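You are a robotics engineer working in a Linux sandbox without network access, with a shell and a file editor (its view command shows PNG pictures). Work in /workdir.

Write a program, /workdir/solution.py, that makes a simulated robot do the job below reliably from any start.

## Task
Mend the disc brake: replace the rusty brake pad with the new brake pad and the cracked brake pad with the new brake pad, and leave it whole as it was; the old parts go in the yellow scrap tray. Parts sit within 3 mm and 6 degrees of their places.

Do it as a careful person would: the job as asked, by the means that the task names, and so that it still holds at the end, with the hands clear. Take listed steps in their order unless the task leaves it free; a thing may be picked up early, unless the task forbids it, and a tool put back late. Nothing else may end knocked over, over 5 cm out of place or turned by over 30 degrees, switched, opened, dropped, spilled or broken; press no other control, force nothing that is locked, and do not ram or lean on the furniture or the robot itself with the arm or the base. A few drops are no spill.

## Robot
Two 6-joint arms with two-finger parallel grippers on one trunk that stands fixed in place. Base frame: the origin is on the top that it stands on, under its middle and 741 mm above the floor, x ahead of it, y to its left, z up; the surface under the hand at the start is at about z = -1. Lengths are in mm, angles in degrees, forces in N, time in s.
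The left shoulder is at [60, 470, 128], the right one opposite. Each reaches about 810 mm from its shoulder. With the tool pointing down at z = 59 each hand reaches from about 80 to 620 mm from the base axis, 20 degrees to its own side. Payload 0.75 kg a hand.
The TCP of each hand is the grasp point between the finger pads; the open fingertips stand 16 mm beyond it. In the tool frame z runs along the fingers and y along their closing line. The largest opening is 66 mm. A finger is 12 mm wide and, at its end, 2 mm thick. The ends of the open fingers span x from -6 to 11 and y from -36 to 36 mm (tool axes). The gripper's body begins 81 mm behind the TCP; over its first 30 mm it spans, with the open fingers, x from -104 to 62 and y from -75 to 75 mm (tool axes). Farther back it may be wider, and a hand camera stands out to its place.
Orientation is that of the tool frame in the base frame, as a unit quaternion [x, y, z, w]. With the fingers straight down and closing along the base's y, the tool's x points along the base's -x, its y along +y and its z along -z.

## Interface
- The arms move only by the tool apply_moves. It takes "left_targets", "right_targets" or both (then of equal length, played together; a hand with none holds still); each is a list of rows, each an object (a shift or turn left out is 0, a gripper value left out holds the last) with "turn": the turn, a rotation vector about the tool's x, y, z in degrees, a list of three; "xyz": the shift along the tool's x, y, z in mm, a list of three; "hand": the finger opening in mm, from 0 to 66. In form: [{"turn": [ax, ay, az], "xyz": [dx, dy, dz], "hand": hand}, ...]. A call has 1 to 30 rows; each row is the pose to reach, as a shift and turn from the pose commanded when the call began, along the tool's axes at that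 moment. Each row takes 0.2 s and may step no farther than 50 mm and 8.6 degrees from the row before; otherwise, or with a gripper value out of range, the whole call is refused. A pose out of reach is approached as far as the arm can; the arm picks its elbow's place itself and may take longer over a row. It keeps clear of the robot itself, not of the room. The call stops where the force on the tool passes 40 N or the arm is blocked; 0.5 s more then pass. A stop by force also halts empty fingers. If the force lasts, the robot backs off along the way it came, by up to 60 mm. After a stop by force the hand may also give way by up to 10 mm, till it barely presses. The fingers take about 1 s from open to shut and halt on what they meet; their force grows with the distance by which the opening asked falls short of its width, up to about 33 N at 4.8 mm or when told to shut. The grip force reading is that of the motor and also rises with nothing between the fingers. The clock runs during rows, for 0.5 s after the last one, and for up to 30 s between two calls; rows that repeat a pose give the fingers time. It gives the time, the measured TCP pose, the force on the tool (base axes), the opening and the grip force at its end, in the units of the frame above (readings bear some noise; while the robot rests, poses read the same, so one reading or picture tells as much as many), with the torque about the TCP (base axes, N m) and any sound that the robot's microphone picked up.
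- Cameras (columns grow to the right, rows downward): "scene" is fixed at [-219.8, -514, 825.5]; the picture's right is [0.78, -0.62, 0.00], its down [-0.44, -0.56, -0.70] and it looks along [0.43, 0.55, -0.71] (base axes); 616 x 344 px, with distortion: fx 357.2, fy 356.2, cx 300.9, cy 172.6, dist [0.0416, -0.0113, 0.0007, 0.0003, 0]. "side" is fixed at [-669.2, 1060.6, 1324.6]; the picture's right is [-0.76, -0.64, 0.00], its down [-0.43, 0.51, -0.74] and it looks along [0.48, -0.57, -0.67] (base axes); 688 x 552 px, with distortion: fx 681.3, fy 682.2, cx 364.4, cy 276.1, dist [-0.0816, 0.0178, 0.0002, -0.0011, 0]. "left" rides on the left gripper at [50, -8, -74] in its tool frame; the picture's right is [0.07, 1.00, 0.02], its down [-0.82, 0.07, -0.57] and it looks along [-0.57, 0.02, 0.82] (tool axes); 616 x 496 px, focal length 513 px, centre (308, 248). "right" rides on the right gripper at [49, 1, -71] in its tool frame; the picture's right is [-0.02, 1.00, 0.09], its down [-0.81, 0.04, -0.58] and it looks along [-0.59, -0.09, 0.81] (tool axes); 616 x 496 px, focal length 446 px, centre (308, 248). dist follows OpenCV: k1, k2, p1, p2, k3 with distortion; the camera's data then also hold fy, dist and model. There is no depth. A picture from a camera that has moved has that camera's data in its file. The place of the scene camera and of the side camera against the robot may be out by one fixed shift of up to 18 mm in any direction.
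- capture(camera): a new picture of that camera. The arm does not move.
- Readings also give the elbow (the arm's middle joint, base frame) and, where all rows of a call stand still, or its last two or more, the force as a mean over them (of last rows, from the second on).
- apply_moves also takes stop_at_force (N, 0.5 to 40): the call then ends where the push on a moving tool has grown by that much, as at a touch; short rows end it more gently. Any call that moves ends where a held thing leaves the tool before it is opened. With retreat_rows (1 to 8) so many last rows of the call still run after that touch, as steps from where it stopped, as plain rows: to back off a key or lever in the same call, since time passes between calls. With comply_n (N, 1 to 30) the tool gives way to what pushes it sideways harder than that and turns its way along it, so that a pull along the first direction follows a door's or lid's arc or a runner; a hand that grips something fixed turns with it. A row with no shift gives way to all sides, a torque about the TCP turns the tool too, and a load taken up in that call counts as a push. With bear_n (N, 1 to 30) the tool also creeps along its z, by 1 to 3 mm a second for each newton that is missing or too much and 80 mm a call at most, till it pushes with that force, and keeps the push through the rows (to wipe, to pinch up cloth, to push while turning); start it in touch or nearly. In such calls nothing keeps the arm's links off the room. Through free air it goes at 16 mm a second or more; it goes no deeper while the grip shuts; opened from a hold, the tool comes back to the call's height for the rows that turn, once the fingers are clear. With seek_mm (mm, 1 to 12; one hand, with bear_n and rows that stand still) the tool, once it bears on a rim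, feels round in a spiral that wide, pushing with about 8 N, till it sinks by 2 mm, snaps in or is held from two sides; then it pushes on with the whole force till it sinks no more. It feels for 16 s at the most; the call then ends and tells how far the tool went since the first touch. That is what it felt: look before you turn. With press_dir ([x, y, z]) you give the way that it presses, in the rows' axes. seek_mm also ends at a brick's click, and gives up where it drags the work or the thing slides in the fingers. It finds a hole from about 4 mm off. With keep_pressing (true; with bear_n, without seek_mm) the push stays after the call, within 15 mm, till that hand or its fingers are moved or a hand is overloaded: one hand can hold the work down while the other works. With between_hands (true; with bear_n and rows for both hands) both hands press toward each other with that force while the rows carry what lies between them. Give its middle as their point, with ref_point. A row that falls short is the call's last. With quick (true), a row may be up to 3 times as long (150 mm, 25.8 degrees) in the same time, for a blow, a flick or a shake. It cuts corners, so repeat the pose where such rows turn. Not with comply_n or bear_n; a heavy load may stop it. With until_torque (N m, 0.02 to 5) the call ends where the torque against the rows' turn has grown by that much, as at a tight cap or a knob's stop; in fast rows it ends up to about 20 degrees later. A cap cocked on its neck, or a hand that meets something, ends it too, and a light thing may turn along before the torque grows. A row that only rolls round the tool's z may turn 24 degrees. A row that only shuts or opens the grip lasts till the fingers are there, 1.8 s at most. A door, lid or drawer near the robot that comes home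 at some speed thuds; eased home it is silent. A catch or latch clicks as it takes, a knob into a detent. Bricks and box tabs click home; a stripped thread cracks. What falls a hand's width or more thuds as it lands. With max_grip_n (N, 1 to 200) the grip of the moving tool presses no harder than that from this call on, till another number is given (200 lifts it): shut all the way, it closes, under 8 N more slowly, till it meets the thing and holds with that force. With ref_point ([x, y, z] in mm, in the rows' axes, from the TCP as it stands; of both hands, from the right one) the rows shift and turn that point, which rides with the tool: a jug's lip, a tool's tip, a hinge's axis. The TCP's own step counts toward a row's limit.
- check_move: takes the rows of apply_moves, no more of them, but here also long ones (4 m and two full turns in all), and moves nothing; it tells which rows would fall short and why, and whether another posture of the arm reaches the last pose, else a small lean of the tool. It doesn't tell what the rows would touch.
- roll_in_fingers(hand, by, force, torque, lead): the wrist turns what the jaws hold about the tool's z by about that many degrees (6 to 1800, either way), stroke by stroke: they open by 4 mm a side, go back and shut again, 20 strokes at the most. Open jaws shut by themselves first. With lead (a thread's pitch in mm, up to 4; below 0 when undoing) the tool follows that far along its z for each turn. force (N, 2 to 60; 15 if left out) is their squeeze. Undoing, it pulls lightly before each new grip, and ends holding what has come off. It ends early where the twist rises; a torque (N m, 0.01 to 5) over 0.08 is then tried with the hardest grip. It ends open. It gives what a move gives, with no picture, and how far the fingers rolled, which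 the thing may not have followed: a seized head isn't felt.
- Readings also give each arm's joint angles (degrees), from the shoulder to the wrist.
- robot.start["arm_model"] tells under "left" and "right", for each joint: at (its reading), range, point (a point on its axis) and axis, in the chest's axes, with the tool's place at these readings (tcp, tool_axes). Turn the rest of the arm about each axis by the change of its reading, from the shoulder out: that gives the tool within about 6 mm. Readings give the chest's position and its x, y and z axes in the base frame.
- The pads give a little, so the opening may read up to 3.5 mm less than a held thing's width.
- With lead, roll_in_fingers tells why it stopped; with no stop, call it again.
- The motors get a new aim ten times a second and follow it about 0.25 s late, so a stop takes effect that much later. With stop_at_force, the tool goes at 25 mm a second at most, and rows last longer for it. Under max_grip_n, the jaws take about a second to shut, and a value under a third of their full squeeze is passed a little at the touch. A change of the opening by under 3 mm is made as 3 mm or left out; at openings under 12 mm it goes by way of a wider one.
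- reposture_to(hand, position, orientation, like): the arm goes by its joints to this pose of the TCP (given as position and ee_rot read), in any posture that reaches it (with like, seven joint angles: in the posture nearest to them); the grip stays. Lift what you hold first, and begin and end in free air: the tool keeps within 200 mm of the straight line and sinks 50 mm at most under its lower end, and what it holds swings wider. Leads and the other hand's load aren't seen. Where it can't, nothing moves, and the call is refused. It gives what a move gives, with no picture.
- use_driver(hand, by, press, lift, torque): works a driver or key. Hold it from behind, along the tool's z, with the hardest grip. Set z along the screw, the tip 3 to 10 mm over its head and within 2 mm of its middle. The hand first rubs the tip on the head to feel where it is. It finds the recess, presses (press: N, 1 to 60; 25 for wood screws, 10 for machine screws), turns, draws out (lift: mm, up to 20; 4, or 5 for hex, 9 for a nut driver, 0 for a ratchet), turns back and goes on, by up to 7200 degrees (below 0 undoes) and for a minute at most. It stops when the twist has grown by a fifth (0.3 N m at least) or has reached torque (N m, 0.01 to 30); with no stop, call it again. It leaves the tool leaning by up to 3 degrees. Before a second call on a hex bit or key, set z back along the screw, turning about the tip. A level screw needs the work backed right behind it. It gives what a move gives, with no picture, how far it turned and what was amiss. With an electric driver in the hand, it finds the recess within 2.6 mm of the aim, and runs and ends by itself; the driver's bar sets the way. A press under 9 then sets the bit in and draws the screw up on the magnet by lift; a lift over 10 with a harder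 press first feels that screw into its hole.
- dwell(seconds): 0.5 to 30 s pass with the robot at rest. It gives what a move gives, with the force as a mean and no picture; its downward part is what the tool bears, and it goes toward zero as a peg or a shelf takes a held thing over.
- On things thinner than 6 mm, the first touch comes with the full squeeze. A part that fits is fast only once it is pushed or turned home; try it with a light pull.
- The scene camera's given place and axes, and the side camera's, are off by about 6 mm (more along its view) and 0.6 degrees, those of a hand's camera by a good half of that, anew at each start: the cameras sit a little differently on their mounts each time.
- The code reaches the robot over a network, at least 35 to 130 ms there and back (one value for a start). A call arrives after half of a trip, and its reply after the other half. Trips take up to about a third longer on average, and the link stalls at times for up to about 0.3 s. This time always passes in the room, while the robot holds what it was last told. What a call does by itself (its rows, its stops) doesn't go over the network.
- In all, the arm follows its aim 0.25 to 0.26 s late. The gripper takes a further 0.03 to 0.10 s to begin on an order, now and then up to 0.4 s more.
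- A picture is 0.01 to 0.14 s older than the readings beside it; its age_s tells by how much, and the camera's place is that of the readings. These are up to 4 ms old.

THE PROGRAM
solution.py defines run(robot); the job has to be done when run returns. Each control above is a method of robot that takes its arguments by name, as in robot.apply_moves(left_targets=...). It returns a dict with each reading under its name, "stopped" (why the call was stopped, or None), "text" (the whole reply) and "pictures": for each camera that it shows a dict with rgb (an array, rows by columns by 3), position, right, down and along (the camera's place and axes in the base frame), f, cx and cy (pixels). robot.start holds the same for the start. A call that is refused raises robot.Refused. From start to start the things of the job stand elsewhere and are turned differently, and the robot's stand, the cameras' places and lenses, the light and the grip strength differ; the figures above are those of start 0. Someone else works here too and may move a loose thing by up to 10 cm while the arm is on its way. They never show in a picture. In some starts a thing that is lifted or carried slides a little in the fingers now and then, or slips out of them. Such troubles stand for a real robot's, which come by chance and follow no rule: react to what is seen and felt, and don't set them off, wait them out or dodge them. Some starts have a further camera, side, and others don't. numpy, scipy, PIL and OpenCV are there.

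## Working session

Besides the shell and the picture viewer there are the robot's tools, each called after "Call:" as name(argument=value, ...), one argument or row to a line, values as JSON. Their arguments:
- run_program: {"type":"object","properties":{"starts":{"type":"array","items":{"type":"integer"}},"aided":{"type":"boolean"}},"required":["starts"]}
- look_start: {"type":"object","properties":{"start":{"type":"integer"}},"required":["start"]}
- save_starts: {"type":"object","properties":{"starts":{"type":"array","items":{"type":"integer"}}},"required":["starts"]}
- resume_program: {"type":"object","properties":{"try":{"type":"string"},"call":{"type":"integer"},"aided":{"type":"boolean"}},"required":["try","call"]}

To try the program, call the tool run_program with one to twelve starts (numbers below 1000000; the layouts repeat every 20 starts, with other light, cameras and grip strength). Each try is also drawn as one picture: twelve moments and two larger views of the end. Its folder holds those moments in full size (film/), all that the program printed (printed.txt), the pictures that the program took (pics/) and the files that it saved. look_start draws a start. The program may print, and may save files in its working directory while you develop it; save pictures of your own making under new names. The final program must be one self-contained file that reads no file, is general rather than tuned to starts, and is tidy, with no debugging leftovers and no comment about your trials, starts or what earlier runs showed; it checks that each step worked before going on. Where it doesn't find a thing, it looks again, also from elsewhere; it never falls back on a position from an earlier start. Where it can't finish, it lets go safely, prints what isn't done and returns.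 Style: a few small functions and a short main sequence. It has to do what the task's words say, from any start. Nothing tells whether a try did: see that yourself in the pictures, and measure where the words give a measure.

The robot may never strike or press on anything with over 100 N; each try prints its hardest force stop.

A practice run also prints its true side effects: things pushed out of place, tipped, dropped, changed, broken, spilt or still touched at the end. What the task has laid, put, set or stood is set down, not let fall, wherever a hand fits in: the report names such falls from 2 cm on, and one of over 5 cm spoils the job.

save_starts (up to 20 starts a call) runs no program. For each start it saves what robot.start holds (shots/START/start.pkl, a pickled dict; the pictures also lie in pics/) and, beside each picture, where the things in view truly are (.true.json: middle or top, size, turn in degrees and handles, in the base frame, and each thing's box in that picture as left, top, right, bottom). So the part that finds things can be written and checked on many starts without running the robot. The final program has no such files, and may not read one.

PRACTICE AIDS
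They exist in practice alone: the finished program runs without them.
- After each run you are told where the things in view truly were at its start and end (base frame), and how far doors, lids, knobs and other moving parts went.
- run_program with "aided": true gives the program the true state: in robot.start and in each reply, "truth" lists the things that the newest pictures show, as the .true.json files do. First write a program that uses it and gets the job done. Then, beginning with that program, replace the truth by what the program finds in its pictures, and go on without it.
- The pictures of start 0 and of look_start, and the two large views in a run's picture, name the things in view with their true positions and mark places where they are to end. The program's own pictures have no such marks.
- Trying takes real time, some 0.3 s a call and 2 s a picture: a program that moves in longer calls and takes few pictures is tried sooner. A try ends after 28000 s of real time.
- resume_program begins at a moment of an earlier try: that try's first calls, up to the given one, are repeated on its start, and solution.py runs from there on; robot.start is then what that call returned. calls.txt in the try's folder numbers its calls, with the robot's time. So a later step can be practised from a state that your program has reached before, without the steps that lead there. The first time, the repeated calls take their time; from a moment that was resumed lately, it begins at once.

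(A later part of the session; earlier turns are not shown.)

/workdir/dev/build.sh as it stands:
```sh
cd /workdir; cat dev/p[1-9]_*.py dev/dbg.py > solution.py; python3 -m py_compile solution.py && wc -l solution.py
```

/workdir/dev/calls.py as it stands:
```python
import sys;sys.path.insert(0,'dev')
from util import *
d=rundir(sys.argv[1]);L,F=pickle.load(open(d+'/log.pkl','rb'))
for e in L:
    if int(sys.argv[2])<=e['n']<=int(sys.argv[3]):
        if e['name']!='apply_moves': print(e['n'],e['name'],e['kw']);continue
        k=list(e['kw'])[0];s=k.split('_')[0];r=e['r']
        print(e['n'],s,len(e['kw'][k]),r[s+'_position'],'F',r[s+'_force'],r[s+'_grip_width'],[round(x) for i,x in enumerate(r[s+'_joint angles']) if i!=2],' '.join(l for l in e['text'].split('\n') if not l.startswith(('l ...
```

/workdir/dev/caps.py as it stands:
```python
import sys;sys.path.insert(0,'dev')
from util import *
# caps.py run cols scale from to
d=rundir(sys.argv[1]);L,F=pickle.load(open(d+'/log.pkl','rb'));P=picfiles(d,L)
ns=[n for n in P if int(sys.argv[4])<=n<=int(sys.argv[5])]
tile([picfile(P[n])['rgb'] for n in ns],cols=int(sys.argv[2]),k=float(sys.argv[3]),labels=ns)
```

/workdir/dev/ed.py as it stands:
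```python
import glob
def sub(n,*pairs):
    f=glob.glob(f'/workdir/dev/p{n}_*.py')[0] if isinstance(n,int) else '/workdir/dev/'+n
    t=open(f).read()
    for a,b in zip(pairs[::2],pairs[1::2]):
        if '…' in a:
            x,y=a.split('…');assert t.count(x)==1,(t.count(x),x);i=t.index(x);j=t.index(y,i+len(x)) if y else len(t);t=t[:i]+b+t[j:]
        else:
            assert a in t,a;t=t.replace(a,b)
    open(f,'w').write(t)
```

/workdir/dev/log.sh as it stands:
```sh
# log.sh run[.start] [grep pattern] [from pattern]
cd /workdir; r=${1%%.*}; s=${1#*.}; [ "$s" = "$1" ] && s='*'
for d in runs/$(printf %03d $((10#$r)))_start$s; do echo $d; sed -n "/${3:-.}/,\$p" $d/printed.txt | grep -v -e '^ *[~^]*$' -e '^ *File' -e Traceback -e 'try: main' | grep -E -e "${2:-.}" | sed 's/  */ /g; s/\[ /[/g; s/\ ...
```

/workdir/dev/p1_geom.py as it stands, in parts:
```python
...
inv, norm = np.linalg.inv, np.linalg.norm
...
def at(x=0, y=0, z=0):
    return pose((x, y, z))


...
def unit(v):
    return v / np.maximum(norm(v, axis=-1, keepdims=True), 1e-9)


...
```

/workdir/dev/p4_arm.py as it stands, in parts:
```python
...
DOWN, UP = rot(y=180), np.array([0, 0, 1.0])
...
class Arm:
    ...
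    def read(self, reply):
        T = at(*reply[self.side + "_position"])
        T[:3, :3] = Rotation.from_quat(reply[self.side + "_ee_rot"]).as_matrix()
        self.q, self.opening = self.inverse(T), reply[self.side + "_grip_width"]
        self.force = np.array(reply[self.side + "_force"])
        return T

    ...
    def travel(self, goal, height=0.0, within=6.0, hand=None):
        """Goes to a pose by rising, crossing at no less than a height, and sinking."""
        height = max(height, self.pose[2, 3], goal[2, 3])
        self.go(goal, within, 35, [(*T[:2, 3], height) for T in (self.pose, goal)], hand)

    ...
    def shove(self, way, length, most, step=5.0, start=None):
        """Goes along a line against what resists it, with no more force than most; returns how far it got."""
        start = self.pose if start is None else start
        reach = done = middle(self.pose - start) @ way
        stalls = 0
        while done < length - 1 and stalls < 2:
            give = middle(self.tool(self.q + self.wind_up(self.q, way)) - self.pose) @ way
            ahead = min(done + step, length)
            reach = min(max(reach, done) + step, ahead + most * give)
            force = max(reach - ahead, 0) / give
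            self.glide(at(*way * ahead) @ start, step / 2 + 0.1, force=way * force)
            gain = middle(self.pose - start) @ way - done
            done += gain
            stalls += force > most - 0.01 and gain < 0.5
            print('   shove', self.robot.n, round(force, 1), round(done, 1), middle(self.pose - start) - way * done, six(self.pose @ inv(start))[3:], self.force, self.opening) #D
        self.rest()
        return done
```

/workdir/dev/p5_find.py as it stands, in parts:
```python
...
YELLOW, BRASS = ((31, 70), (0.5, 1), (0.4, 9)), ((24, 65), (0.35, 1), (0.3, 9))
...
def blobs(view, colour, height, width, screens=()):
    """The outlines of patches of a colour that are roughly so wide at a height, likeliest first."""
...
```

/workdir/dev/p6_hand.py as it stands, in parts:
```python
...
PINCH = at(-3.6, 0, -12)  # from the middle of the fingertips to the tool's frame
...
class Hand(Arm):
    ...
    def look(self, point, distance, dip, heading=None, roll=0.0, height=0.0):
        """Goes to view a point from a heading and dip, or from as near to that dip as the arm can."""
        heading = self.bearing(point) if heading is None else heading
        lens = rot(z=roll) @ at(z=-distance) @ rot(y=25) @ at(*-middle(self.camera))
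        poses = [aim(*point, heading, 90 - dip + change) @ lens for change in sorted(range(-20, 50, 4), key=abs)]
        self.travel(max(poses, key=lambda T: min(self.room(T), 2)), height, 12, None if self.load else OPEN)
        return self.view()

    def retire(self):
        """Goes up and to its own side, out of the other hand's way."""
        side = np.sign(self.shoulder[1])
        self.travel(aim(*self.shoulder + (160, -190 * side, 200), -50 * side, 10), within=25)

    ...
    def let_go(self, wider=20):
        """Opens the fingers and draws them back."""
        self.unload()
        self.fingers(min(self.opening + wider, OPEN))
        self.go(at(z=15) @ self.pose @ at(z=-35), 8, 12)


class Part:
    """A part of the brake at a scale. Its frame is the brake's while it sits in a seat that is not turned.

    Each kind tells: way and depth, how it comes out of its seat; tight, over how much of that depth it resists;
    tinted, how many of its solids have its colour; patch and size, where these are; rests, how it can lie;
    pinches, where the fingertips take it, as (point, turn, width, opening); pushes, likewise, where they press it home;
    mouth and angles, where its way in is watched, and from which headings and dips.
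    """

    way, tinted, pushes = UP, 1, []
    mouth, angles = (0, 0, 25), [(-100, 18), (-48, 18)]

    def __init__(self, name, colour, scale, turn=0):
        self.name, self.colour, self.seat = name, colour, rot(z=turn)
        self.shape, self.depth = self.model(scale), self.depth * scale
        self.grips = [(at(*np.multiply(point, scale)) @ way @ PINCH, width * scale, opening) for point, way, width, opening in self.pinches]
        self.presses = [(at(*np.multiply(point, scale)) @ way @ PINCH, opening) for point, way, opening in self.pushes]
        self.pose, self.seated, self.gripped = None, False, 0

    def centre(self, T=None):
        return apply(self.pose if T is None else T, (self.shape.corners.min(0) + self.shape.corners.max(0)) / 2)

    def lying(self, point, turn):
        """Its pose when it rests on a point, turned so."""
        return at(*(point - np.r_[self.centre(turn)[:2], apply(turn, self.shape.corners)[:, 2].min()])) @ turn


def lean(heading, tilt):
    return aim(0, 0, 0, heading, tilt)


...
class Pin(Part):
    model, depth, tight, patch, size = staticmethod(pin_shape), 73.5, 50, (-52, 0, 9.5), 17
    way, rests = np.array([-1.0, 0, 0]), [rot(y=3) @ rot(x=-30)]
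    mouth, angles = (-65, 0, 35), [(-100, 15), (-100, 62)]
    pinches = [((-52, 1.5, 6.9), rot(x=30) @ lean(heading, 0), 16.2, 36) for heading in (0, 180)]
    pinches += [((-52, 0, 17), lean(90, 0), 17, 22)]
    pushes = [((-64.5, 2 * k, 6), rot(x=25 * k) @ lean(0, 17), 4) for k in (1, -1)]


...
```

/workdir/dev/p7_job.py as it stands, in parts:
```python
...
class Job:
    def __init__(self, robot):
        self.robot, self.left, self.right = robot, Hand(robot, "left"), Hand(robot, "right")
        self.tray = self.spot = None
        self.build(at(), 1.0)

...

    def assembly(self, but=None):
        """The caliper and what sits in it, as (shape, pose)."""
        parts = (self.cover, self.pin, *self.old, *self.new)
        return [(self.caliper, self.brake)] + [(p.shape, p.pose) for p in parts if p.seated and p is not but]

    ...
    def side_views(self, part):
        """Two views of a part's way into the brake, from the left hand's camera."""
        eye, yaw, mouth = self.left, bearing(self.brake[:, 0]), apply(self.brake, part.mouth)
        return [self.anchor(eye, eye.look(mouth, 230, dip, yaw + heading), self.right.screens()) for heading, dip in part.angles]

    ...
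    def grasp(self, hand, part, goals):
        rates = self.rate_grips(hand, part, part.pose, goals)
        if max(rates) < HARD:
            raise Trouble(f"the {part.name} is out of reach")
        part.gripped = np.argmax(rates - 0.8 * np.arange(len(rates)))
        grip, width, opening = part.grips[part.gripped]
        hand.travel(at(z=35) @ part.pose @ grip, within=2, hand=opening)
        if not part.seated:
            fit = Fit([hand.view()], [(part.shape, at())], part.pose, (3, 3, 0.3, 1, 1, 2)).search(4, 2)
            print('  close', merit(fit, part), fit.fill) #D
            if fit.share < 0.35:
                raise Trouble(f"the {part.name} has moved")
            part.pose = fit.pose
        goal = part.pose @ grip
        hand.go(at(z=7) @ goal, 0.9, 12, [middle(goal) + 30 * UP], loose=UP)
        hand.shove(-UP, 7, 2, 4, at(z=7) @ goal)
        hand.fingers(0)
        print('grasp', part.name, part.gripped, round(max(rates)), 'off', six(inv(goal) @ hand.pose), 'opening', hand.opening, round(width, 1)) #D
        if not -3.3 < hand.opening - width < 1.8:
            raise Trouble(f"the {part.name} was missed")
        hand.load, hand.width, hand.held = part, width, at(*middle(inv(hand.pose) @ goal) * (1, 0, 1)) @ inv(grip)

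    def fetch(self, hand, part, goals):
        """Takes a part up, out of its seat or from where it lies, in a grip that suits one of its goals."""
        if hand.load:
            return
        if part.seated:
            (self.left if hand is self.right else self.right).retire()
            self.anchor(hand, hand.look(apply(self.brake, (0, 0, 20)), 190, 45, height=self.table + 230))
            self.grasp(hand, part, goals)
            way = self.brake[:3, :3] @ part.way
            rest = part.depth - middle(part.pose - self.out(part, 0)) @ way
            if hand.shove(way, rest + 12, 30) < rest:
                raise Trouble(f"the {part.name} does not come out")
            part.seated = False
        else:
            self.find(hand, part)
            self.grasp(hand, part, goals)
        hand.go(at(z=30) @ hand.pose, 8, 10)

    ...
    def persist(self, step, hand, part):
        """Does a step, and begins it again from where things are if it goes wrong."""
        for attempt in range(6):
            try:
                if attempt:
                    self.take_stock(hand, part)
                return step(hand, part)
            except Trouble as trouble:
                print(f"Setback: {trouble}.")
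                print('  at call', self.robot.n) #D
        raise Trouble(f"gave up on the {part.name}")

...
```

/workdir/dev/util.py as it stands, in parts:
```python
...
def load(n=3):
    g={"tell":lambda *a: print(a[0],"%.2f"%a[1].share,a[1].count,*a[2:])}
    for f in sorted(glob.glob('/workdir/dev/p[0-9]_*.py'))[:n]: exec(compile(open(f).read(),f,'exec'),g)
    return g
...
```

Call:
run_program(
  starts=[7,5,6,8],
  aided=true,
)

```text
start 7: the program ran to its end; ended at 682 s after 513 calls; force stops 5, the hardest at 41 N; side effects: none; picture: runs/018_start7/film.png
truly, at the start (base frame, mm): new brake pad middle [160.0, -284.0, 54.0], turned -92.0 degrees; new brake pad middle [218.0, -286.0, 54.0], turned -92.0 degrees; pad pin middle [209.0, -26.0, 145.0], turned -92.0 degrees; pad cover middle [220.0, -26.0, 152.0], turned -92.0 degrees; rusty brake pad middle [207.0, -26.0, 142.0], turned -92.0 degrees; cracked brake pad middle [232.0, -27.0, 142.0], turned 88.0 degrees; yellow scrap tray top [205.0, 268.0, 3.0], turned -84.0 degrees; scrap tray middle [205.0, 268.0, 16.0], turned -84.0 degrees; leaflet middle [589.0, 263.0, 127.0], turned -87.0 degrees; brake cleaner can middle [674.0, 579.0, 99.0], turned -115.0 degrees
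truly, at the end (base frame, mm): new brake pad middle [206.0, -25.0, 142.0], turned -93.0 degrees; new brake pad middle [233.0, -26.0, 142.0], turned 87.0 degrees; pad pin middle [174.0, -25.0, 145.0], turned -92.0 degrees; pad cover middle [355.0, -430.0, 23.0], turned 165.0 degrees; rusty brake pad middle [238.0, 274.0, 10.0], turned -173.0 degrees; cracked brake pad middle [173.0, 277.0, 10.0], turned 2.0 degrees; yellow scrap tray top [205.0, 268.0, 3.0], turned -84.0 degrees

start 5: the program ran to its end; ended at 726 s after 540 calls; force stops 0; side effects: none; picture: runs/018_start5/film.png
truly, at the start (base frame, mm): new brake pad middle [176.0, -358.0, 52.0], turned -99.0 degrees; new brake pad middle [233.0, -368.0, 52.0], turned -99.0 degrees; pad pin middle [255.0, -108.0, 144.0], turned -99.0 degrees; pad cover middle [265.0, -109.0, 151.0], turned -99.0 degrees; rusty brake pad middle [253.0, -107.0, 141.0], turned -99.0 degrees; cracked brake pad middle [278.0, -111.0, 141.0], turned 81.0 degrees; yellow scrap tray top [294.0, 150.0, 1.0], turned -103.0 degrees; hydraulic fluid bottle middle [660.0, -329.0, 101.0], turned -129.0 degrees; scrap tray middle [294.0, 150.0, 14.0], turned -103.0 degrees
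truly, at the end (base frame, mm): new brake pad middle [253.0, -107.0, 141.0], turned -100.0 degrees; new brake pad middle [278.0, -112.0, 141.0], turned 80.0 degrees; pad pin middle [255.0, -108.0, 144.0], turned -99.0 degrees; pad cover middle [265.0, -109.0, 151.0], turned -99.0 degrees; rusty brake pad middle [322.0, 126.0, 8.0], turned -43.0 degrees; cracked brake pad middle [277.0, 165.0, 8.0], turned 134.0 degrees; yellow scrap tray top [302.0, 148.0, 1.0], turned -103.0 degrees; scrap tray middle [302.0, 148.0, 14.0], turned -103.0 degrees

start 6: the program ran to its end; ended at 300 s after 255 calls; force stops 0; side effects: brake old0 is still touched; picture: runs/018_start6/film.png
truly, at the start (base frame, mm): new brake pad middle [275.0, -248.0, 50.0], turned -76.0 degrees; new brake pad middle [330.0, -235.0, 50.0], turned -76.0 degrees; pad pin middle [248.0, 13.0, 139.0], turned -76.0 degrees; pad cover middle [259.0, 16.0, 145.0], turned -76.0 degrees; rusty brake pad middle [247.0, 13.0, 136.0], turned -76.0 degrees; cracked brake pad middle [270.0, 19.0, 136.0], turned 104.0 degrees; yellow scrap tray top [181.0, 295.0, 0.0], turned -72.0 degrees; scrap tray middle [181.0, 295.0, 14.0], turned -72.0 degrees; leaflet middle [532.0, 343.0, 134.0], turned -72.0 degrees
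truly, at the end (base frame, mm): new brake pad middle [275.0, -248.0, 50.0], turned -76.0 degrees; new brake pad middle [330.0, -235.0, 50.0], turned -76.0 degrees; pad pin middle [193.0, -41.0, 8.0], turned 130.0 degrees; pad cover middle [410.0, -397.0, 12.0], turned -179.0 degrees; rusty brake pad middle [305.0, 294.0, 317.0], turned -37.0 degrees; cracked brake pad middle [270.0, 19.0, 136.0], turned 104.0 degrees; yellow scrap tray top [181.0, 295.0, 0.0], turned -72.0 degrees; leaflet middle [532.0, 343.0, 134.0], turned -72.0 degrees; scrap tray middle [181.0, 295.0, 14.0], turned -72.0 degrees

start 8: the program ran to its end; ended at 777 s after 593 calls; force stops 0; side effects: none; picture: runs/018_start8/film.png
truly, at the start (base frame, mm): new brake pad middle [304.0, -230.0, 52.0], turned -83.0 degrees; new brake pad middle [364.0, -223.0, 52.0], turned -83.0 degrees; pad pin middle [311.0, 33.0, 147.0], turned -83.0 degrees; pad cover middle [322.0, 34.0, 154.0], turned -83.0 degrees; rusty brake pad middle [309.0, 33.0, 144.0], turned -83.0 degrees; cracked brake pad middle [335.0, 36.0, 144.0], turned 97.0 degrees; yellow scrap tray top [261.0, 312.0, -1.0], turned -79.0 degrees; scrap tray middle [261.0, 312.0, 13.0], turned -79.0 degrees; leaflet middle [507.0, 387.0, 126.0], turned -91.0 degrees
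truly, at the end (base frame, mm): new brake pad middle [336.0, 36.0, 144.0], turned 97.0 degrees; new brake pad middle [309.0, 33.0, 144.0], turned -83.0 degrees; pad pin middle [312.0, 33.0, 147.0], turned -83.0 degrees; pad cover middle [322.0, 34.0, 154.0], turned -83.0 degrees; rusty brake pad middle [294.0, 323.0, 6.0], turned 6.0 degrees; cracked brake pad middle [224.0, 311.0, 6.0], turned 15.0 degrees; scrap tray middle [261.0, 312.0, 13.0], turned -79.0 degrees; leaflet middle [507.0, 387.0, 126.0], turned -91.0 degrees
```

```bash
cd /workdir; bash dev/log.sh 18.7 | grep -v anchor | sed -n '/inspect.*new front/,$p' | cut -c1-230 | head -50; bash dev/log.sh 18.6 | grep -v -e anchor -e survey | cut -c1-200 | head -70
```

```text
432 inspect [-0.5 0.8 0.5 -0.2 0.1 0.9] share 0.88 413 fill 0.89 new front pad [-0.5 1 0.4 -0.2 0.1 0.9]
434 recognise [-1.1 -0.9 0.1 -0.4 0.5 -0.4] share 0.77 404 fill 0.89 pad pin 134 [457.3 -319.2 8.6] [-0.1 -0.5 0.9]
440 grasp [0.5 -0.6 0.1 0.1 0.8 -0.2] share 0.68 400 
 close 93.32538831276268 0.9444444444444444
0.0/5.4 2.0/7.2 
grasp pad pin 0 5 off [-1.9 -0.3 0 -0 -0.3 0.3] opening 14.7 16.0
459 sight [-0.7 2.1 0.6 0.8 -0.4 0.4] share 0.70 623 
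 sight [-96.1 0.5 -0.6 -1.1 -0.5 -0.4] 0.70 0.52
466 sight [-0.4 -0 0.5 0.3 -0.4 -0.3] share 0.67 635 
 sight [-77.2 0.8 0.2 -0.1 -0.7 0.3] 0.67 0.62
0.0/1.7 0.0/2.6 1.1/8.8 1.3/11.5 0.0/14.7 0.6/17.8 1.3/26.0 0.2/29.9 0.6/29.9 2.2/31.5 3.4/31.9 4.9/32.9 6.3/37.9 6.3/38.0 7.9/39.0 8.0/39.1 8.0/39.3 
493 sight [1.1 -0.6 0.4 0.3 -0.8 0.1] share 0.67 531 
 sight [-34.1 0.4 -0 0.1 -0.1 0.3] 0.67 0.72
 !! call 496 time_s: 657.4 | left_position: [152.0, 17.1, 312.8] | left_ee_rot: [0.772, 0.633, -0.045, 0.039] | left_force: [-1.2, 7.8, -5.5] | left_wrist_torque: [-0.07, 0.03, -0.05] | left_grip_width: 65.5 | left_grip_
 !! slack 496 [-28.2 -22.3 10.6 -3.6 29.9 -64.8]
Setback: the right arm was stopped.
 at call 496
 !! call 504 stopped in row 3 (right hand): the force on the tool passed its limit at 41 N (the reading 
 !! slack 504 [-2.6 -6 -2.2 -0.4 -1.6 1.6]
Setback: the right arm was stopped.
 at call 504
 !! call 507 stopped in row 3 (right hand): the force on the tool passed its limit at 40 N (the reading 
 !! slack 507 [-2.4 -5.2 -4.5 0.1 -1.7 -0.6]
Setback: the right arm was stopped.
 at call 507
 !! call 509 stopped in row 5 (right hand): the force on the tool passed its limit at 40 N (the reading 
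 !! slack 509 [-1.8 -3.7 -5.2 0.1 -0.3 0.7]
Setback: the right arm was stopped.
 at call 509
 !! call 511 stopped in row 5 (right hand): the force on the tool passed its limit at 40 N (the reading 
 !! slack 511 [-2.1 -2.4 -7.4 -0.3 0.5 0.9]
Setback: the right arm was stopped.
 at call 511
 !! beyond range [80.2 24.9 11.5 3.6 131.4 71.3]
 !! call 513 stopped in row 5 (right hand): the force on the tool passed its limit at 40 N (the reading 
 !! slack 513 [-2 -1.8 -10.1 0.5 1 0.6]
Setback: the right arm was stopped.
 at call 513
 job.persist(job.install, job.right, part)
 raise Trouble(f"gave up on the {part.name}")
<run_path>.Trouble: gave up on the pad pin
END calls 513 time 682.1 cpu 31
runs/018_start6
brake [257.4 18.7 129.6 0 0 14] s 0.9717 table -2.556509425398758
0.0/5.0 1.3/8.8 
grasp pad cover 0 5 off [2.1 -0.3 1.2 0 0.4 -0.2] opening 45.2 45.9
 !! call 47 pop 
0.0/6.6 0.0/13.0 0.0/18.3 0.0/23.0 0.2/29.6 0.0/34.7 0.0/39.1 0.3/44.0 0.4/50.3 0.0/56.5 0.0/62.2 1.0/68.8 0.0/5.5 0.0/11.1 0.0/11.5 2.0/11.6 2.0/11.7 
0.0/4.4 0.8/8.9 
grasp pad pin 0 5 off [-0.9 -1 0.4 0.2 -0.3 -0.1] opening 14.4 15.7
0.0/0.2 1.6/0.1 3.3/0.1 5.0/0.2 6.7/0.2 8.4/0.2 10.1/0.4 11.7/1.0 13.1/5.8 13.2/13.5 12.3/15.0 13.5/21.6 13.0/29.0 12.2/29.6 
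 !! call 104 pop 
13.8/68.1 2.3/76.6 
 !! call 106 stopped in row 1 (right hand): the held thing left the tool; the commanded pose is now the thud 
 !! slack 106 [0.7 -1.6 1.2 0.8 -1 1.5]
Setback: the pad pin left the fingers.
 at call 106
113 inspect [3.1 -1.7 3.2 0.3 -0.1 -2.7] share 0.35 555 fill 0.00 pad pin [2.6 -4.3 3.3 0.3 -0.2 -2.7]
tray [184.1 287.6] [154.4 141.7] 18
0.0/2.9 1.0/9.3 
grasp rusty pad 1 5 off [0.6 0 2.7 0 -0.1 -0.4] opening 3.4 4.4
0.0/3.6 0.8/5.8 2.4/8.0 4.0/10.2 5.6/12.3 7.3/17.3 7.3/22.3 7.2/28.2 6.7/32.7 6.9/39.1 6.1/46.8 4.9/52.3 
tray [194 272.3] [189 85.8] 40
tray [168.7 234.7] [101.9 77] 37
tray [194.4 255.1] [154.7 75] 18
tray [225 227.9] [85.2 43.9] 47
tray [218 270.5] [100.2 89.2] 18
tray [188.3 226.2] [122.4 76.2] 42
tray [207.7 232.3] [162.4 57.3] 34
Setback: the scrap tray was not found.
 at call 165
tray [193.8 271.8] [188 85.5] 40
tray [201.9 256.1] [180.5 82.4] 40
tray [173.2 225.9] [98 63.3] 35
tray [223.2 227.8] [86 43.1] 46
tray [191.7 263.3] [154.6 91.2] 18
tray [191.2 264.2] [158.3 94.5] 21
tray [193.7 262.1] [167.8 92] 28
Setback: the scrap tray was not found.
 at call 183
tray [193.4 272.9] [189.8 86.3] 40
tray [168.5 235.4] [102.8 77.2] 37
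tray [194.4 255.3] [154.7 74.9] 19
tray [224.5 227.9] [88.7 45.2] 47
tray [192 263.] [154.6 90.3] 18
tray [192.9 261.7] [163.3 91.4] 25
tray [192.4 262.6] [160.9 92] 23
Setback: the scrap tray was not found.
 at call 201
tray [193.9 273] [189.4 86] 40
tray [169.4 235.4] [104.2 77.1] 37
tray [194.5 255.1] [154.8 74.8] 19
tray [221.9 227.5] [93.1 47.4] 47
tray [191.4 264.5] [154.8 93.9] 18
tray [193.1 262] [164.2 92.2] 25
tray [192.4 262] [160.8 91.6] 23
Setback: the scrap tray was not found.
 at call 219
tray [194.1 271.6] [189.4 86.3] 40
tray [169.8 234.2] [102.6 76.1] 37
tray [194.6 253.5] [154.3 71.4] 18
tray [220.9 226.7] [94.7 48.3] 46
tray [191.5 264.3] [154.8 93.5] 18
tray [193 262.2] [164.7 93.1] 26
tray [192.3 262.6] [161.1 91.8] 23
Setback: the scrap tray was not found.
 at call 237
tray [193.7 272.7] [189.7 86.3] 40
tray [169.8 234.9] [103.4 77] 38
tray [194.6 254.6] [154.3 73.3] 18
tray [221.9 227.4] [93.1 47.5] 46
tray [191.5 264.3] [154.6 93.4] 18
```

```bash
cd /workdir; python3 dev/calls.py 18.7 492 504; python3 dev/caps.py 18.6 5 0.52 113 165
```

```text
492 left 12 [151.5, 17.4, 312.3] F [-2.0, 8.1, -5.6] 65.5 [77, 22, 43, 3, 109, -23] 
493 capture {'camera': 'left'}
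494 right 5 [140.7, -30.1, 146.4] F [0.0, 4.2, 1.0] 33.0 [77, 2, 108, 8, 41, 70] 
495 right 5 [142.7, -49.2, 195.3] F [-0.7, 0.9, -2.9] 33.0 [76, -4, 106, 7, 49, 71] 
496 right 11 [143.1, -49.8, 287.4] F [-0.7, -4.7, -2.3] 33.0 [79, -3, 86, -1, 72, 65] 
497 right 5 [141.4, -50.0, 289.7] F [1.2, -2.7, -2.8] 52.9 [79, -3, 85, 0, 72, 65] the right wrist leant on something, up to 5 N
498 right 5 [129.3, -59.8, 312.2] F [-1.5, 13.4, -31.7] 52.9 [80, -1, 78, 0, 83, 65] the right wrist leant on something, up to 6 N
499 right 3 [129.8, -58.6, 314.3] F [-2.3, 13.6, -29.8] 52.9 [80, -1, 77, 0, 83, 65] 
500 right 3 [131.0, -57.8, 313.0] F [-1.7, 22.4, -16.0] 52.9 [80, -1, 77, 0, 82, 65] 
501 right 3 [131.1, -55.9, 313.9] F [-2.2, 18.5, -26.0] 52.9 [80, -1, 77, 0, 82, 65] 
502 right 3 [132.9, -55.5, 314.3] F [-2.4, 17.4, -29.9] 52.9 [80, -1, 77, 0, 82, 65] 
503 right 3 [132.3, -55.0, 314.6] F [-3.7, 21.5, -28.5] 52.9 [80, -1, 77, 0, 82, 65] 
504 right 3 [132.9, -54.8, 315.8] F [-0.4, 0.6, 0.8] 52.9 [80, -1, 77, 0, 82, 65] stopped in row 3 (right hand): the force on the tool passed its limit at 41 N (the readings are from after the stop) (hand on the other arm); the commanded pose is now the measured one
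```

View /workdir/pics/a.png

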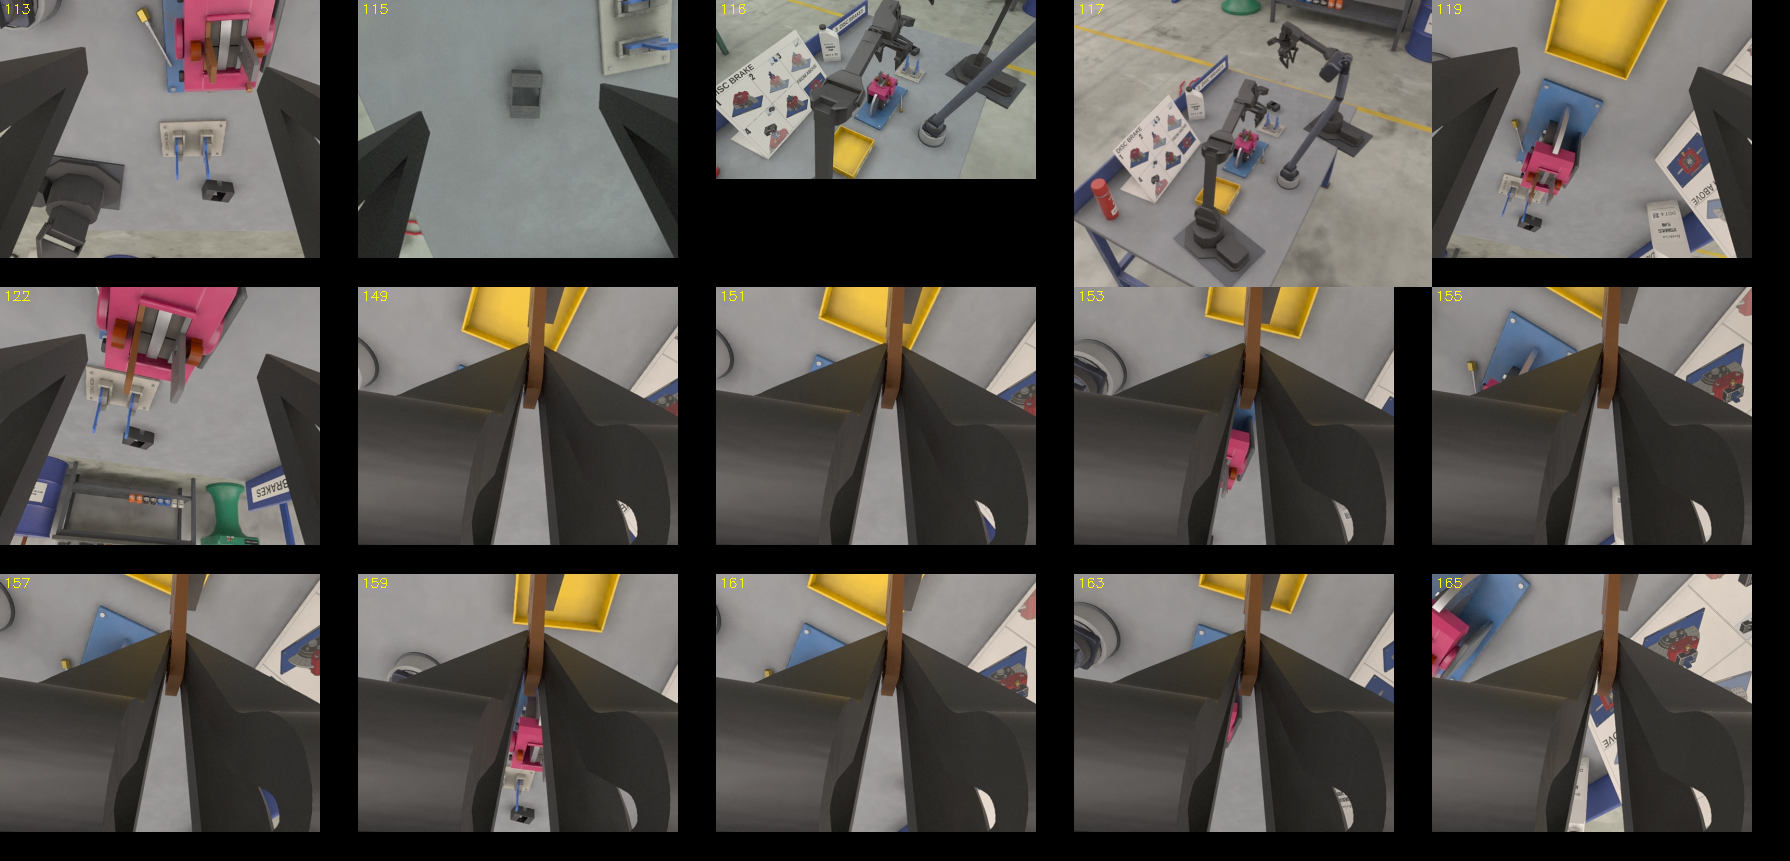

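```bash
cd /workdir; python3 dev/calls.py 18.6 98 106; grep -E 'shove (10[0-6]|9[0-9]) ' runs/018_start6/printed.txt | cut -c1-150; bash dev/log.sh 18.5 'tray|Setback|!!|grasp [a-z]|inspect| sight \[.*\] 0'; bash dev/log.sh 18.8 'tray|Setback|!!|grasp [a-z]|inspect| sight \[.*\] 0'
```

```text
98 right 2 [207.8, 0.9, 143.0] F [14.9, 11.3, 0.9] 14.4 [66, 13, 95, 22, 50, 40] 
99 right 2 [200.4, -0.9, 143.2] F [13.6, 10.0, 0.1] 14.4 [67, 12, 96, 22, 50, 40] 
100 right 2 [198.9, -1.5, 143.4] F [17.4, 15.6, 0.8] 14.4 [67, 12, 96, 21, 49, 41] 
101 right 2 [192.5, -2.8, 143.1] F [15.3, 9.8, 1.6] 14.4 [68, 11, 97, 21, 49, 41] 
102 right 2 [185.3, -4.5, 143.5] F [13.2, 7.9, 0.9] 14.4 [68, 10, 98, 21, 49, 42] 
103 right 2 [184.8, -5.2, 143.0] F [15.4, 15.3, -0.2] 14.4 [69, 10, 99, 20, 48, 43] 
104 right 2 [145.7, -7.1, 137.6] F [2.4, 1.4, -1.2] 13.5 [73, 10, 100, 22, 49, 43] heard: pop
105 right 5 [139.4, -16.9, 140.7] F [1.6, 5.9, -0.2] 14.0 [74, 6, 104, 18, 46, 48] 
106 right 3 [138.2, -15.9, 141.7] F [0.8, 2.4, -0.1] 0.0 [75, 6, 104, 18, 45, 48] heard: thud stopped in row 1 (right hand): the held thing left the tool; the commanded pose is now the measured one
   shove 90 0.0 0.2 [-0.   0.1 -0.1] [ 0.1 -0.7 -0.6] [ 5.  11.8 -0.4] 14.6
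   shove 91 1.6 0.1 [-0.   0.   0.1] [ 0.5 -0.5 -0.5] [ 6.7 10.5 -2.4] 14.4
   shove 92 3.3 0.1 [-0.   0.   0.2] [ 0.4 -0.6 -0.4] [ 9.7 11.7 -1.2] 14.4
   shove 93 5.0 0.2 [-0.   0.   0.1] [ 0.4 -0.5 -0.5] [12.1 14.3 -0.1] 14.4
   shove 94 6.7 0.2 [-0.   0.   0.1] [ 0.5 -0.5 -0.5] [11.7 13.9 -0.5] 14.4
   shove 95 8.4 0.2 [-0.   0.   0.1] [ 0.5 -0.5 -0.6] [14.1 14.4 -1.3] 14.4
   shove 96 10.1 0.4 [-0.   0.1  0.1] [ 0.5 -0.5 -0.6] [14.8 11.7 -2.4] 14.4
   shove 97 11.7 1.0 [-0.1  0.3  0.1] [ 0.4 -0.4 -0.5] [15.2 12.5 -0.9] 14.6
   shove 98 13.1 5.8 [-0.1  0.2 -0.1] [ 0.2 -0.3 -0.1] [14.9 11.3  0.9] 14.4
   shove 99 13.2 13.5 [-0.1  0.3  0.1] [-0.1  0.1  0.1] [13.6 10.   0.1] 14.4
   shove 100 12.3 15.0 [-0.   0.1  0.2] [-0.1 -0.4 -0.1] [17.4 15.6  0.8] 14.4
   shove 101 13.5 21.6 [-0.1  0.4 -0.1] [-0.3 -0.2  0.2] [15.3  9.8  1.6] 14.4
   shove 102 13.0 29.0 [-0.1  0.5  0.3] [-0.3  0.2  0. ] [13.2  7.9  0.9] 14.4
   shove 103 12.2 29.6 [ 0.  -0.1 -0.3] [ 0.  -0.6 -0.2] [15.4 15.3 -0.2] 14.4
   shove 104 13.8 68.1 [-1.9  7.5 -5.5] [-1.8  1.8  3.4] [ 2.4  1.4 -1.2] 13.5
   shove 105 2.3 76.6 [ 0.1 -0.4 -2.7] [-0.8 -0.4  0.8] [ 1.6  5.9 -0.2] 14.0
runs/018_start5
grasp pad cover 0 5 off [2.6 -0.1 2.4 -0 0.4 0.3] opening 46.7 46.9
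 !! call 44 pop 
grasp pad pin 0 5 off [-1.3 -0.1 -0.7 0.4 -0.2 -0.3] opening 15.0 16.1
 !! call 95 pop 
tray [300 149.7] [182.6 153.6] 78
grasp rusty pad 3 5 off [1.8 0.9 0.8 -0 0.6 -0.2] opening 3.6 4.5
 !! call 133 stopped in row 2 (left hand): the held thing left the tool; the commanded pose is now the 
 !! slack 133 [-0 -1.1 0.1 -0.8 -0 -0.3]
Setback: the rusty pad left the fingers.
142 inspect [-0.6 -0.1 0.3 0 0.2 1.4] share 0.89 410 fill 0.95 rusty pad [-0.6 0.2 0.2 0 0.2 1.4]
grasp rusty pad 4 5 off [1.3 0.7 1.6 0.4 -0.1 -0.1] opening 3.6 4.5
tray [298.5 150.4] [229.7 113.4] 49
tray [306.8 147.6] [182.3 153] 77
grasp cracked pad 4 5 off [3.8 0.9 3.7 0.1 0.6 0.2] opening 3.6 4.5
tray [307.7 148.3] [228.1 113.6] 50
tray [307.2 148.2] [182.4 153.3] 77
grasp new rear pad 1 5 off [1.6 0.6 2.1 0.5 0.3 0.2] opening 3.6 4.5
 sight [0.2 -1.9 65.3 -0.4 -0.3 0.6] 0.73 0.72
 sight [0.5 -0.4 45.6 0.1 0 -0.2] 0.74 0.71
 sight [0.9 -0.4 1 0.5 0.5 0.7] 0.79 0.78
293 inspect [0.3 -0.1 0.4 0.3 -0.5 0] share 0.74 485 fill 0.79 new rear pad [0.3 -0.1 0.3 0.4 -0.5 0]
grasp new front pad 0 5 off [2.8 -1.6 -0.2 0.1 -0.3 0.3] opening 3.6 4.5
 sight [-0.1 -0.9 65.4 -0.2 -0.1 0.6] 0.76 0.87
 sight [0.7 0.2 45.7 -0.5 -0 -0.4] 0.68 0.89
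 sight [0 1.3 0.9 0.5 0 0.6] 0.82 0.87
359 inspect [0.1 0.8 0.5 -0.4 -0 0.9] share 0.86 415 fill 0.88 new front pad [-0 1.1 0.5 -0.4 -0.1 0.9]
grasp pad pin 0 5 off [-0.7 1.4 1.5 -0.9 -0.4 0.6] opening 15.0 16.1
 sight [-95.3 1 -7 -2.2 2.2 -0.1] 0.71 0.81
 sight [-78.1 0.7 0.6 0.1 -1.1 0.5] 0.67 0.80
 sight [-33.5 0 -0.1 -0.1 -0.4 0.1] 0.60 0.73
 !! call 434 snap 
 !! call 440 stopped in row 2 (right hand): the arm was blocked (hand on something outside); the comman 
 !! slack 440 [-7.8 0.4 -1.8 -2.7 1.2 -0.4]
 !! call 441 stopped in row 3 (right hand): the arm was blocked (hand on something outside); the comman 
 !! slack 441 [-8.3 0.3 -1.4 -3.7 0.4 0.3]
 !! call 442 stopped in row 3 (right hand): the arm was blocked (hand on something outside); the comman 
 !! slack 442 [-7.8 -0.1 -0.3 -3.6 0.5 0.2]
449 inspect [0.8 -0.1 0.3 0.6 0.3 -0.2] share 0.67 602 fill 0.89 pad pin [0.7 -0 -0 0.6 0.4 -0.2]
grasp pad cover 0 5 off [1.3 6.3 -0.2 -0.9 0.1 0.6] opening 46.7 46.9
 sight [5.2 -1.5 78.3 0.5 0.7 -1] 0.78 0.99
 sight [-2.7 0.9 61 -0.4 -0.2 0.3] 0.74 0.99
 sight [0.6 -0.1 58.6 0.2 -1 0.2] 0.72 0.99
 sight [0.3 0.5 1.4 1.1 -0.3 -0.1] 0.86 0.77
 !! call 527 snap 
539 inspect [0 -0.2 0.2 0.5 -0.3 0.2] share 0.82 620 fill 0.79 pad cover [0.1 -0 0.2 0.5 -0.2 0.2]
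runs/018_start8
grasp pad cover 0 5 off [1.8 -0.3 2.1 0.1 0.1 0.2] opening 48.4 48.7
 !! call 45 pop 
grasp pad pin 0 5 off [-1.8 -0.2 0.3 0.1 -1 -0.1] opening 15.6 16.7
 !! call 105 pop 
tray [261.2 307.3] [153.5 166.5] 11
tray [261 309.2] [153.2 170.4] 11
grasp rusty pad 1 5 off [-0.4 -0.5 -0.2 0.1 0 0] opening 3.9 4.6
tray [260.7 309.1] [153 170.5] 11
tray [260.5 309.3] [153.1 170.7] 11
grasp cracked pad 0 5 off [1.4 -0.2 1.4 0.3 0.3 0.1] opening 3.9 4.6
tray [260.8 309.5] [152.8 170.4] 11
tray [260.7 309.3] [153.2 170.5] 11
grasp new rear pad 1 5 off [-0.4 0.4 0.6 -0.2 -0 0.2] opening 3.9 4.6
 sight [-0.7 -4.1 69.4 -0.2 0.4 -0.1] 0.79 0.81
 sight [-0.9 0.1 46.4 -0.3 0.1 0.4] 0.78 0.79
 sight [0.6 -0.1 1.2 0 -0.2 0.1] 0.79 0.83
306 inspect [0.7 -0.1 0.3 0 -0.1 0.2] share 0.84 452 fill 0.85 new rear pad [0.7 -0.2 0.3 0 -0.1 0.2]
grasp new front pad 0 5 off [1 0.9 1.5 -0.4 0.2 0] opening 3.9 4.6
 sight [0.3 -3.1 69.1 0 -0 -0.4] 0.79 0.83
 sight [-1.3 1 47.9 0.6 0.3 0] 0.76 0.86
 sight [0.6 0.8 0.5 0.1 0.2 -0.1] 0.88 0.86
377 inspect [0.5 0.8 0.2 -0.1 0.1 -0.2] share 0.88 427 fill 0.87 new front pad [0.6 0.7 0.2 -0.1 0.1 -0.2]
grasp pad pin 0 5 off [1 4.4 1.7 -1.2 0.3 0.6] opening 15.6 16.7
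 sight [-99.3 4.1 -7.2 -0.1 4.6 1.4] 0.69 0.82
 sight [-82.6 0.5 0.3 -1.4 0.4 -0.3] 0.67 0.82
 sight [-35.8 0.4 -0 -1.3 -0.2 -0.3] 0.66 0.78
 !! call 463 snap 
 !! call 467 stopped in row 2 (right hand): the arm was blocked (hand on something outside); the comman 
 !! slack 467 [-7.8 0.7 -1.1 -2.9 -2 0.4]
 !! call 468 stopped in row 4 (right hand): the arm was blocked (hand on something outside); the comman 
 !! slack 468 [-8.7 0.2 -0.4 -3.1 -1.5 0.4]
 !! call 469 stopped in row 4 (right hand): the arm was blocked (hand on something outside); the comman 
 !! slack 469 [-9.1 0.6 -1.4 -3.1 -1.7 0.2]
 !! call 470 stopped in row 5 (right hand): the arm was blocked (hand on something outside); the comman 
 !! slack 470 [-9.1 0.6 -1.6 -3.1 -1.4 0.1]
 !! call 471 stopped in row 5 (right hand): the arm was blocked (hand on something outside); the comman 
 !! slack 471 [-9.9 0.7 -1.7 -3.5 -1.1 0.1]
 !! call 472 stopped in row 5 (right hand): the arm was blocked (hand on something outside); the comman 
 !! slack 472 [-10.1 0.7 -1.8 -3.5 -1 0]
479 inspect [1.4 0.3 0.4 -2 0.2 0.2] share 0.75 610 fill 0.87 pad pin [1.3 -0 0.1 -1.9 0.4 0.2]
grasp pad cover 0 5 off [1.9 4.4 0.1 -1.1 0.6 1.8] opening 48.4 48.7
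 !! go left [30.9 -17.1 1.6] 3.971141895732709
Setback: the pad cover is not seen in the hand.
 sight [-1.3 -0.5 79.7 0.3 -0.4 -1] 0.86 0.99
 sight [0.8 -0.3 64.6 -0.8 0.2 -0.1] 0.68 0.99
 sight [0.6 0.5 1.5 1.1 -0.7 -0] 0.88 0.89
 !! beyond range [62.4 50.7 11.6 0.6 116.1 55]
 !! beyond range [62.4 53.2 11.6 0.6 113.6 55]
 !! call 583 snap 
 !! beyond range [62.5 48.6 17.2 0.4 103.7 55.1]
592 inspect [0.3 -0.1 0.2 0.3 0.2 0.5] share 0.87 637 fill 0.80 pad cover [0.2 0 0.2 0.4 0.1 0.5]
```

```bash
cd /workdir; python3 dev/calls.py 18.5 126 134; python3 dev/calls.py 15.7 135 142; python3 - <<'E'
import json,glob
for s in range(20):
    f=glob.glob(f'/workdir/shots/{s}/pics/*scene.true.json')
    if not f: continue
    T=json.load(open(f[0]));T=T if isinstance(T,list) else T.get('things',T)
    print(s,[(t['name'][:9],(t.get('centre') or t.get('top'))[:2],t.get('yaw')) for t in T if t['name'] in('pad cover','scrap tray')])
E
```

```text
126 left 5 [248.8, -103.1, 176.7] F [-2.3, 4.4, 0.2] 3.6 [67, 32, 58, 16, 62, -34] 
127 left 2 [248.7, -102.1, 180.6] F [-2.8, 5.0, -3.6] 3.6 [67, 32, 58, 16, 63, -33] 
128 left 2 [248.9, -102.4, 181.1] F [-3.5, 6.6, -4.6] 3.6 [67, 32, 57, 16, 64, -33] 
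129 left 2 [249.2, -103.5, 187.3] F [0.8, -1.2, -4.7] 3.6 [67, 32, 56, 16, 64, -33] 
130 left 2 [249.1, -102.7, 192.8] F [-2.3, 6.2, -4.5] 3.6 [67, 32, 55, 16, 66, -32] 
131 left 2 [250.3, -102.8, 196.6] F [-3.2, 6.6, -3.9] 3.6 [67, 33, 54, 16, 67, -32] 
132 left 2 [250.5, -103.2, 202.1] F [0.5, -1.0, -3.6] 3.6 [67, 33, 53, 15, 67, -31] 
133 left 2 [250.1, -102.3, 208.5] F [-1.7, 4.1, -2.5] 0.0 [67, 33, 51, 15, 69, -31] stopped in row 2 (left hand): the held thing left the tool; the commanded pose is now the measured one
134 left 5 [249.4, -104.9, 211.2] F [2.8, -8.0, 1.0] 20.0 [67, 33, 51, 16, 68, -31] 
135 left 5 [194.4, -29.7, 197.6] F [-1.7, 1.6, -0.3] 3.6 [71, 14, 82, 11, 58, -22] 
136 left 2 [193.9, -29.0, 201.7] F [-0.8, 2.3, -4.3] 3.6 [71, 14, 82, 11, 59, -22] 
137 left 2 [193.9, -28.9, 206.0] F [-0.4, 0.9, -4.4] 3.6 [71, 14, 81, 11, 60, -21] 
138 left 2 [194.3, -28.9, 210.8] F [-0.7, 0.7, -3.7] 3.8 [71, 14, 80, 10, 60, -21] 
139 left 2 [193.3, -29.0, 215.0] F [-0.9, 1.7, -4.6] 3.6 [71, 14, 79, 11, 62, -21] 
140 left 2 [193.6, -30.4, 221.4] F [-0.1, -1.0, -1.9] 4.4 [72, 14, 78, 10, 62, -21] 
141 left 2 [194.9, -30.7, 221.7] F [-0.2, 0.8, 0.0] 0.0 [72, 14, 78, 10, 62, -21] stopped in row 1 (left hand): the held thing left the tool; the commanded pose is now the measured one
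142 left 3 [190.6, -32.5, 239.1] F [-0.6, 0.2, -3.3] 0.0 [71, 13, 76, 12, 63, -21] 
0 [('pad cover', [167.0, -9.0], -79.0), ('scrap tra', [112.0, 254.0], -76.0)]
1 [('pad cover', [237.0, -26.0], -80.0), ('scrap tra', [187.0, 246.0], -79.0)]
2 [('pad cover', [231.0, -100.0], -105.0), ('scrap tra', [270.0, 185.0], -110.0)]
3 [('pad cover', [313.0, 27.0], -86.0), ('scrap tra', [292.0, 294.0], -94.0)]
4 [('pad cover', [274.0, 1.0], -103.0), ('scrap tra', [339.0, 255.0], -114.0)]
5 [('pad cover', [265.0, -109.0], -99.0), ('scrap tra', [294.0, 150.0], -103.0)]
6 [('pad cover', [259.0, 16.0], -76.0), ('scrap tra', [181.0, 295.0], -72.0)]
7 [('pad cover', [220.0, -26.0], -92.0), ('scrap tra', [205.0, 268.0], -84.0)]
8 [('pad cover', [322.0, 34.0], -83.0), ('scrap tra', [261.0, 312.0], -79.0)]
9 [('pad cover', [285.0, 10.0], -97.0), ('scrap tra', [309.0, 304.0], -97.0)]
10 [('pad cover', [203.0, 6.0], -82.0), ('scrap tra', [172.0, 268.0], -91.0)]
11 [('pad cover', [309.0, -65.0], -93.0), ('scrap tra', [308.0, 229.0], -93.0)]
12 [('pad cover', [256.0, -30.0], -103.0), ('scrap tra', [314.0, 250.0], -96.0)]
13 [('pad cover', [312.0, 44.0], -79.0), ('scrap tra', [259.0, 305.0], -86.0)]
14 [('pad cover', [201.0, -5.0], -87.0), ('scrap tra', [189.0, 274.0], -82.0)]
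15 [('pad cover', [299.0, -17.0], -80.0), ('scrap tra', [255.0, 251.0], -68.0)]
16 [('pad cover', [272.0, -1.0], -101.0), ('scrap tra', [319.0, 286.0], -104.0)]
17 [('pad cover', [335.0, -6.0], -87.0), ('scrap tra', [326.0, 263.0], -77.0)]
18 [('pad cover', [262.0, -118.0], -94.0), ('scrap tra', [283.0, 164.0], -104.0)]
19 [('pad cover', [325.0, 2.0], -90.0), ('scrap tra', [295.0, 290.0], -95.0)]
```

```bash
cd /workdir/dev; cat > /tmp/e.py <<'E'
from ed import sub
sub(4,'''        self.force = np.array(reply[self.side + "_force"])''','''        self.force, self.heard = np.array(reply[self.side + "_force"]), reply.get("heard") or ""''',
'''            stalls += force > most - 0.01 and gain < 0.5''','''            stalls += 2 if "snap" in self.heard else force > most - 0.01 and gain < 0.5''',
'with no more force than most; returns','with no more force than most, or until it snaps in; returns')
sub(6,'[(-100, 15), (-100, 62)]','[(-100, 52), (-100, 14)]',
'''    pinches += [((-52, 0, 17), lean(90, 0), 17, 22)]
''','''    tugs = [((-52, 0, 17), lean(90, 0), 17, 22)]
''',
'way, tinted, pushes = UP, 1, []','way, tinted, tugs, pushes = UP, 1, [], []',
'''        self.grips = [(at(…        self.presses''','''        self.grips = [(at(*np.multiply(point, scale)) @ way @ PINCH, width * scale, opening)
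                      for point, way, width, opening in self.tugs + self.pinches]
''',
'self.pose, self.seated, self.gripped = None, False, 0','self.pose, self.seated = None, False',
'pushes, likewise, where they press it home;','tugs, where they do so in its seat only;\n    pushes, where they press it home;')
sub(7,'''        part.gripped = np.argmax…        hand.travel(at(z=35)''','''        rank = np.roll(np.arange(len(rates)), self.attempt if part.seated else -len(part.tugs))
        grip, width, opening = part.grips[np.argmax(rates - 0.8 * rank)]
''',
'part.name, part.gripped,','part.name, np.argmax(rates - 0.8 * rank),',
'''        self.tray = self.spot = None
''','''        self.tray, self.spot, self.attempt = None, None, 0
''',
'''        for attempt in range(6):
            try:
                if attempt:''','''        for self.attempt in range(6):
            try:
                if self.attempt:''',
'''        if part.seated:
            part.grips.append(part.grips.pop(part.gripped))
        if part.seated or not hand.load:
            hand.let_go()
            self.right.retire()
''','''        self.other(hand).retire()
        if part.seated or not hand.load:
            hand.let_go()
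            hand.retire()
''',
'(self.left if hand is self.right else self.right).retire()','self.other(hand).retire()',
'''    def assembly(self''','''    def other(self, hand):
        return self.left if hand is self.right else self.right

    def assembly(self''',
'eye.look(mouth, 230,','eye.look(mouth, 240,',
'''                beyond = spot + 75…                centre, size, yaw''','''                away = unit((spot - hand.shoulder) * (1, 1, 0))
                shifts = (-60, 10, 80) if hand.load else (0,)  # shut fingers leave only a strip of the view
                views = [hand.look(spot + shift * away, 420, 72, height=self.table + 300) for shift in shifts]
                found = [points for view in views for points in blobs(view, YELLOW, self.table + 32, 130)]
                if not found:
                    break
                rim = np.vstack([points for points in found if norm(points.mean(0) - max(found, key=len).mean(0)) < 160])
''')
E
PYTHONPATH=. python3 /tmp/e.py; cd ..; bash dev/build.sh
```

```text
1110 solution.py
```

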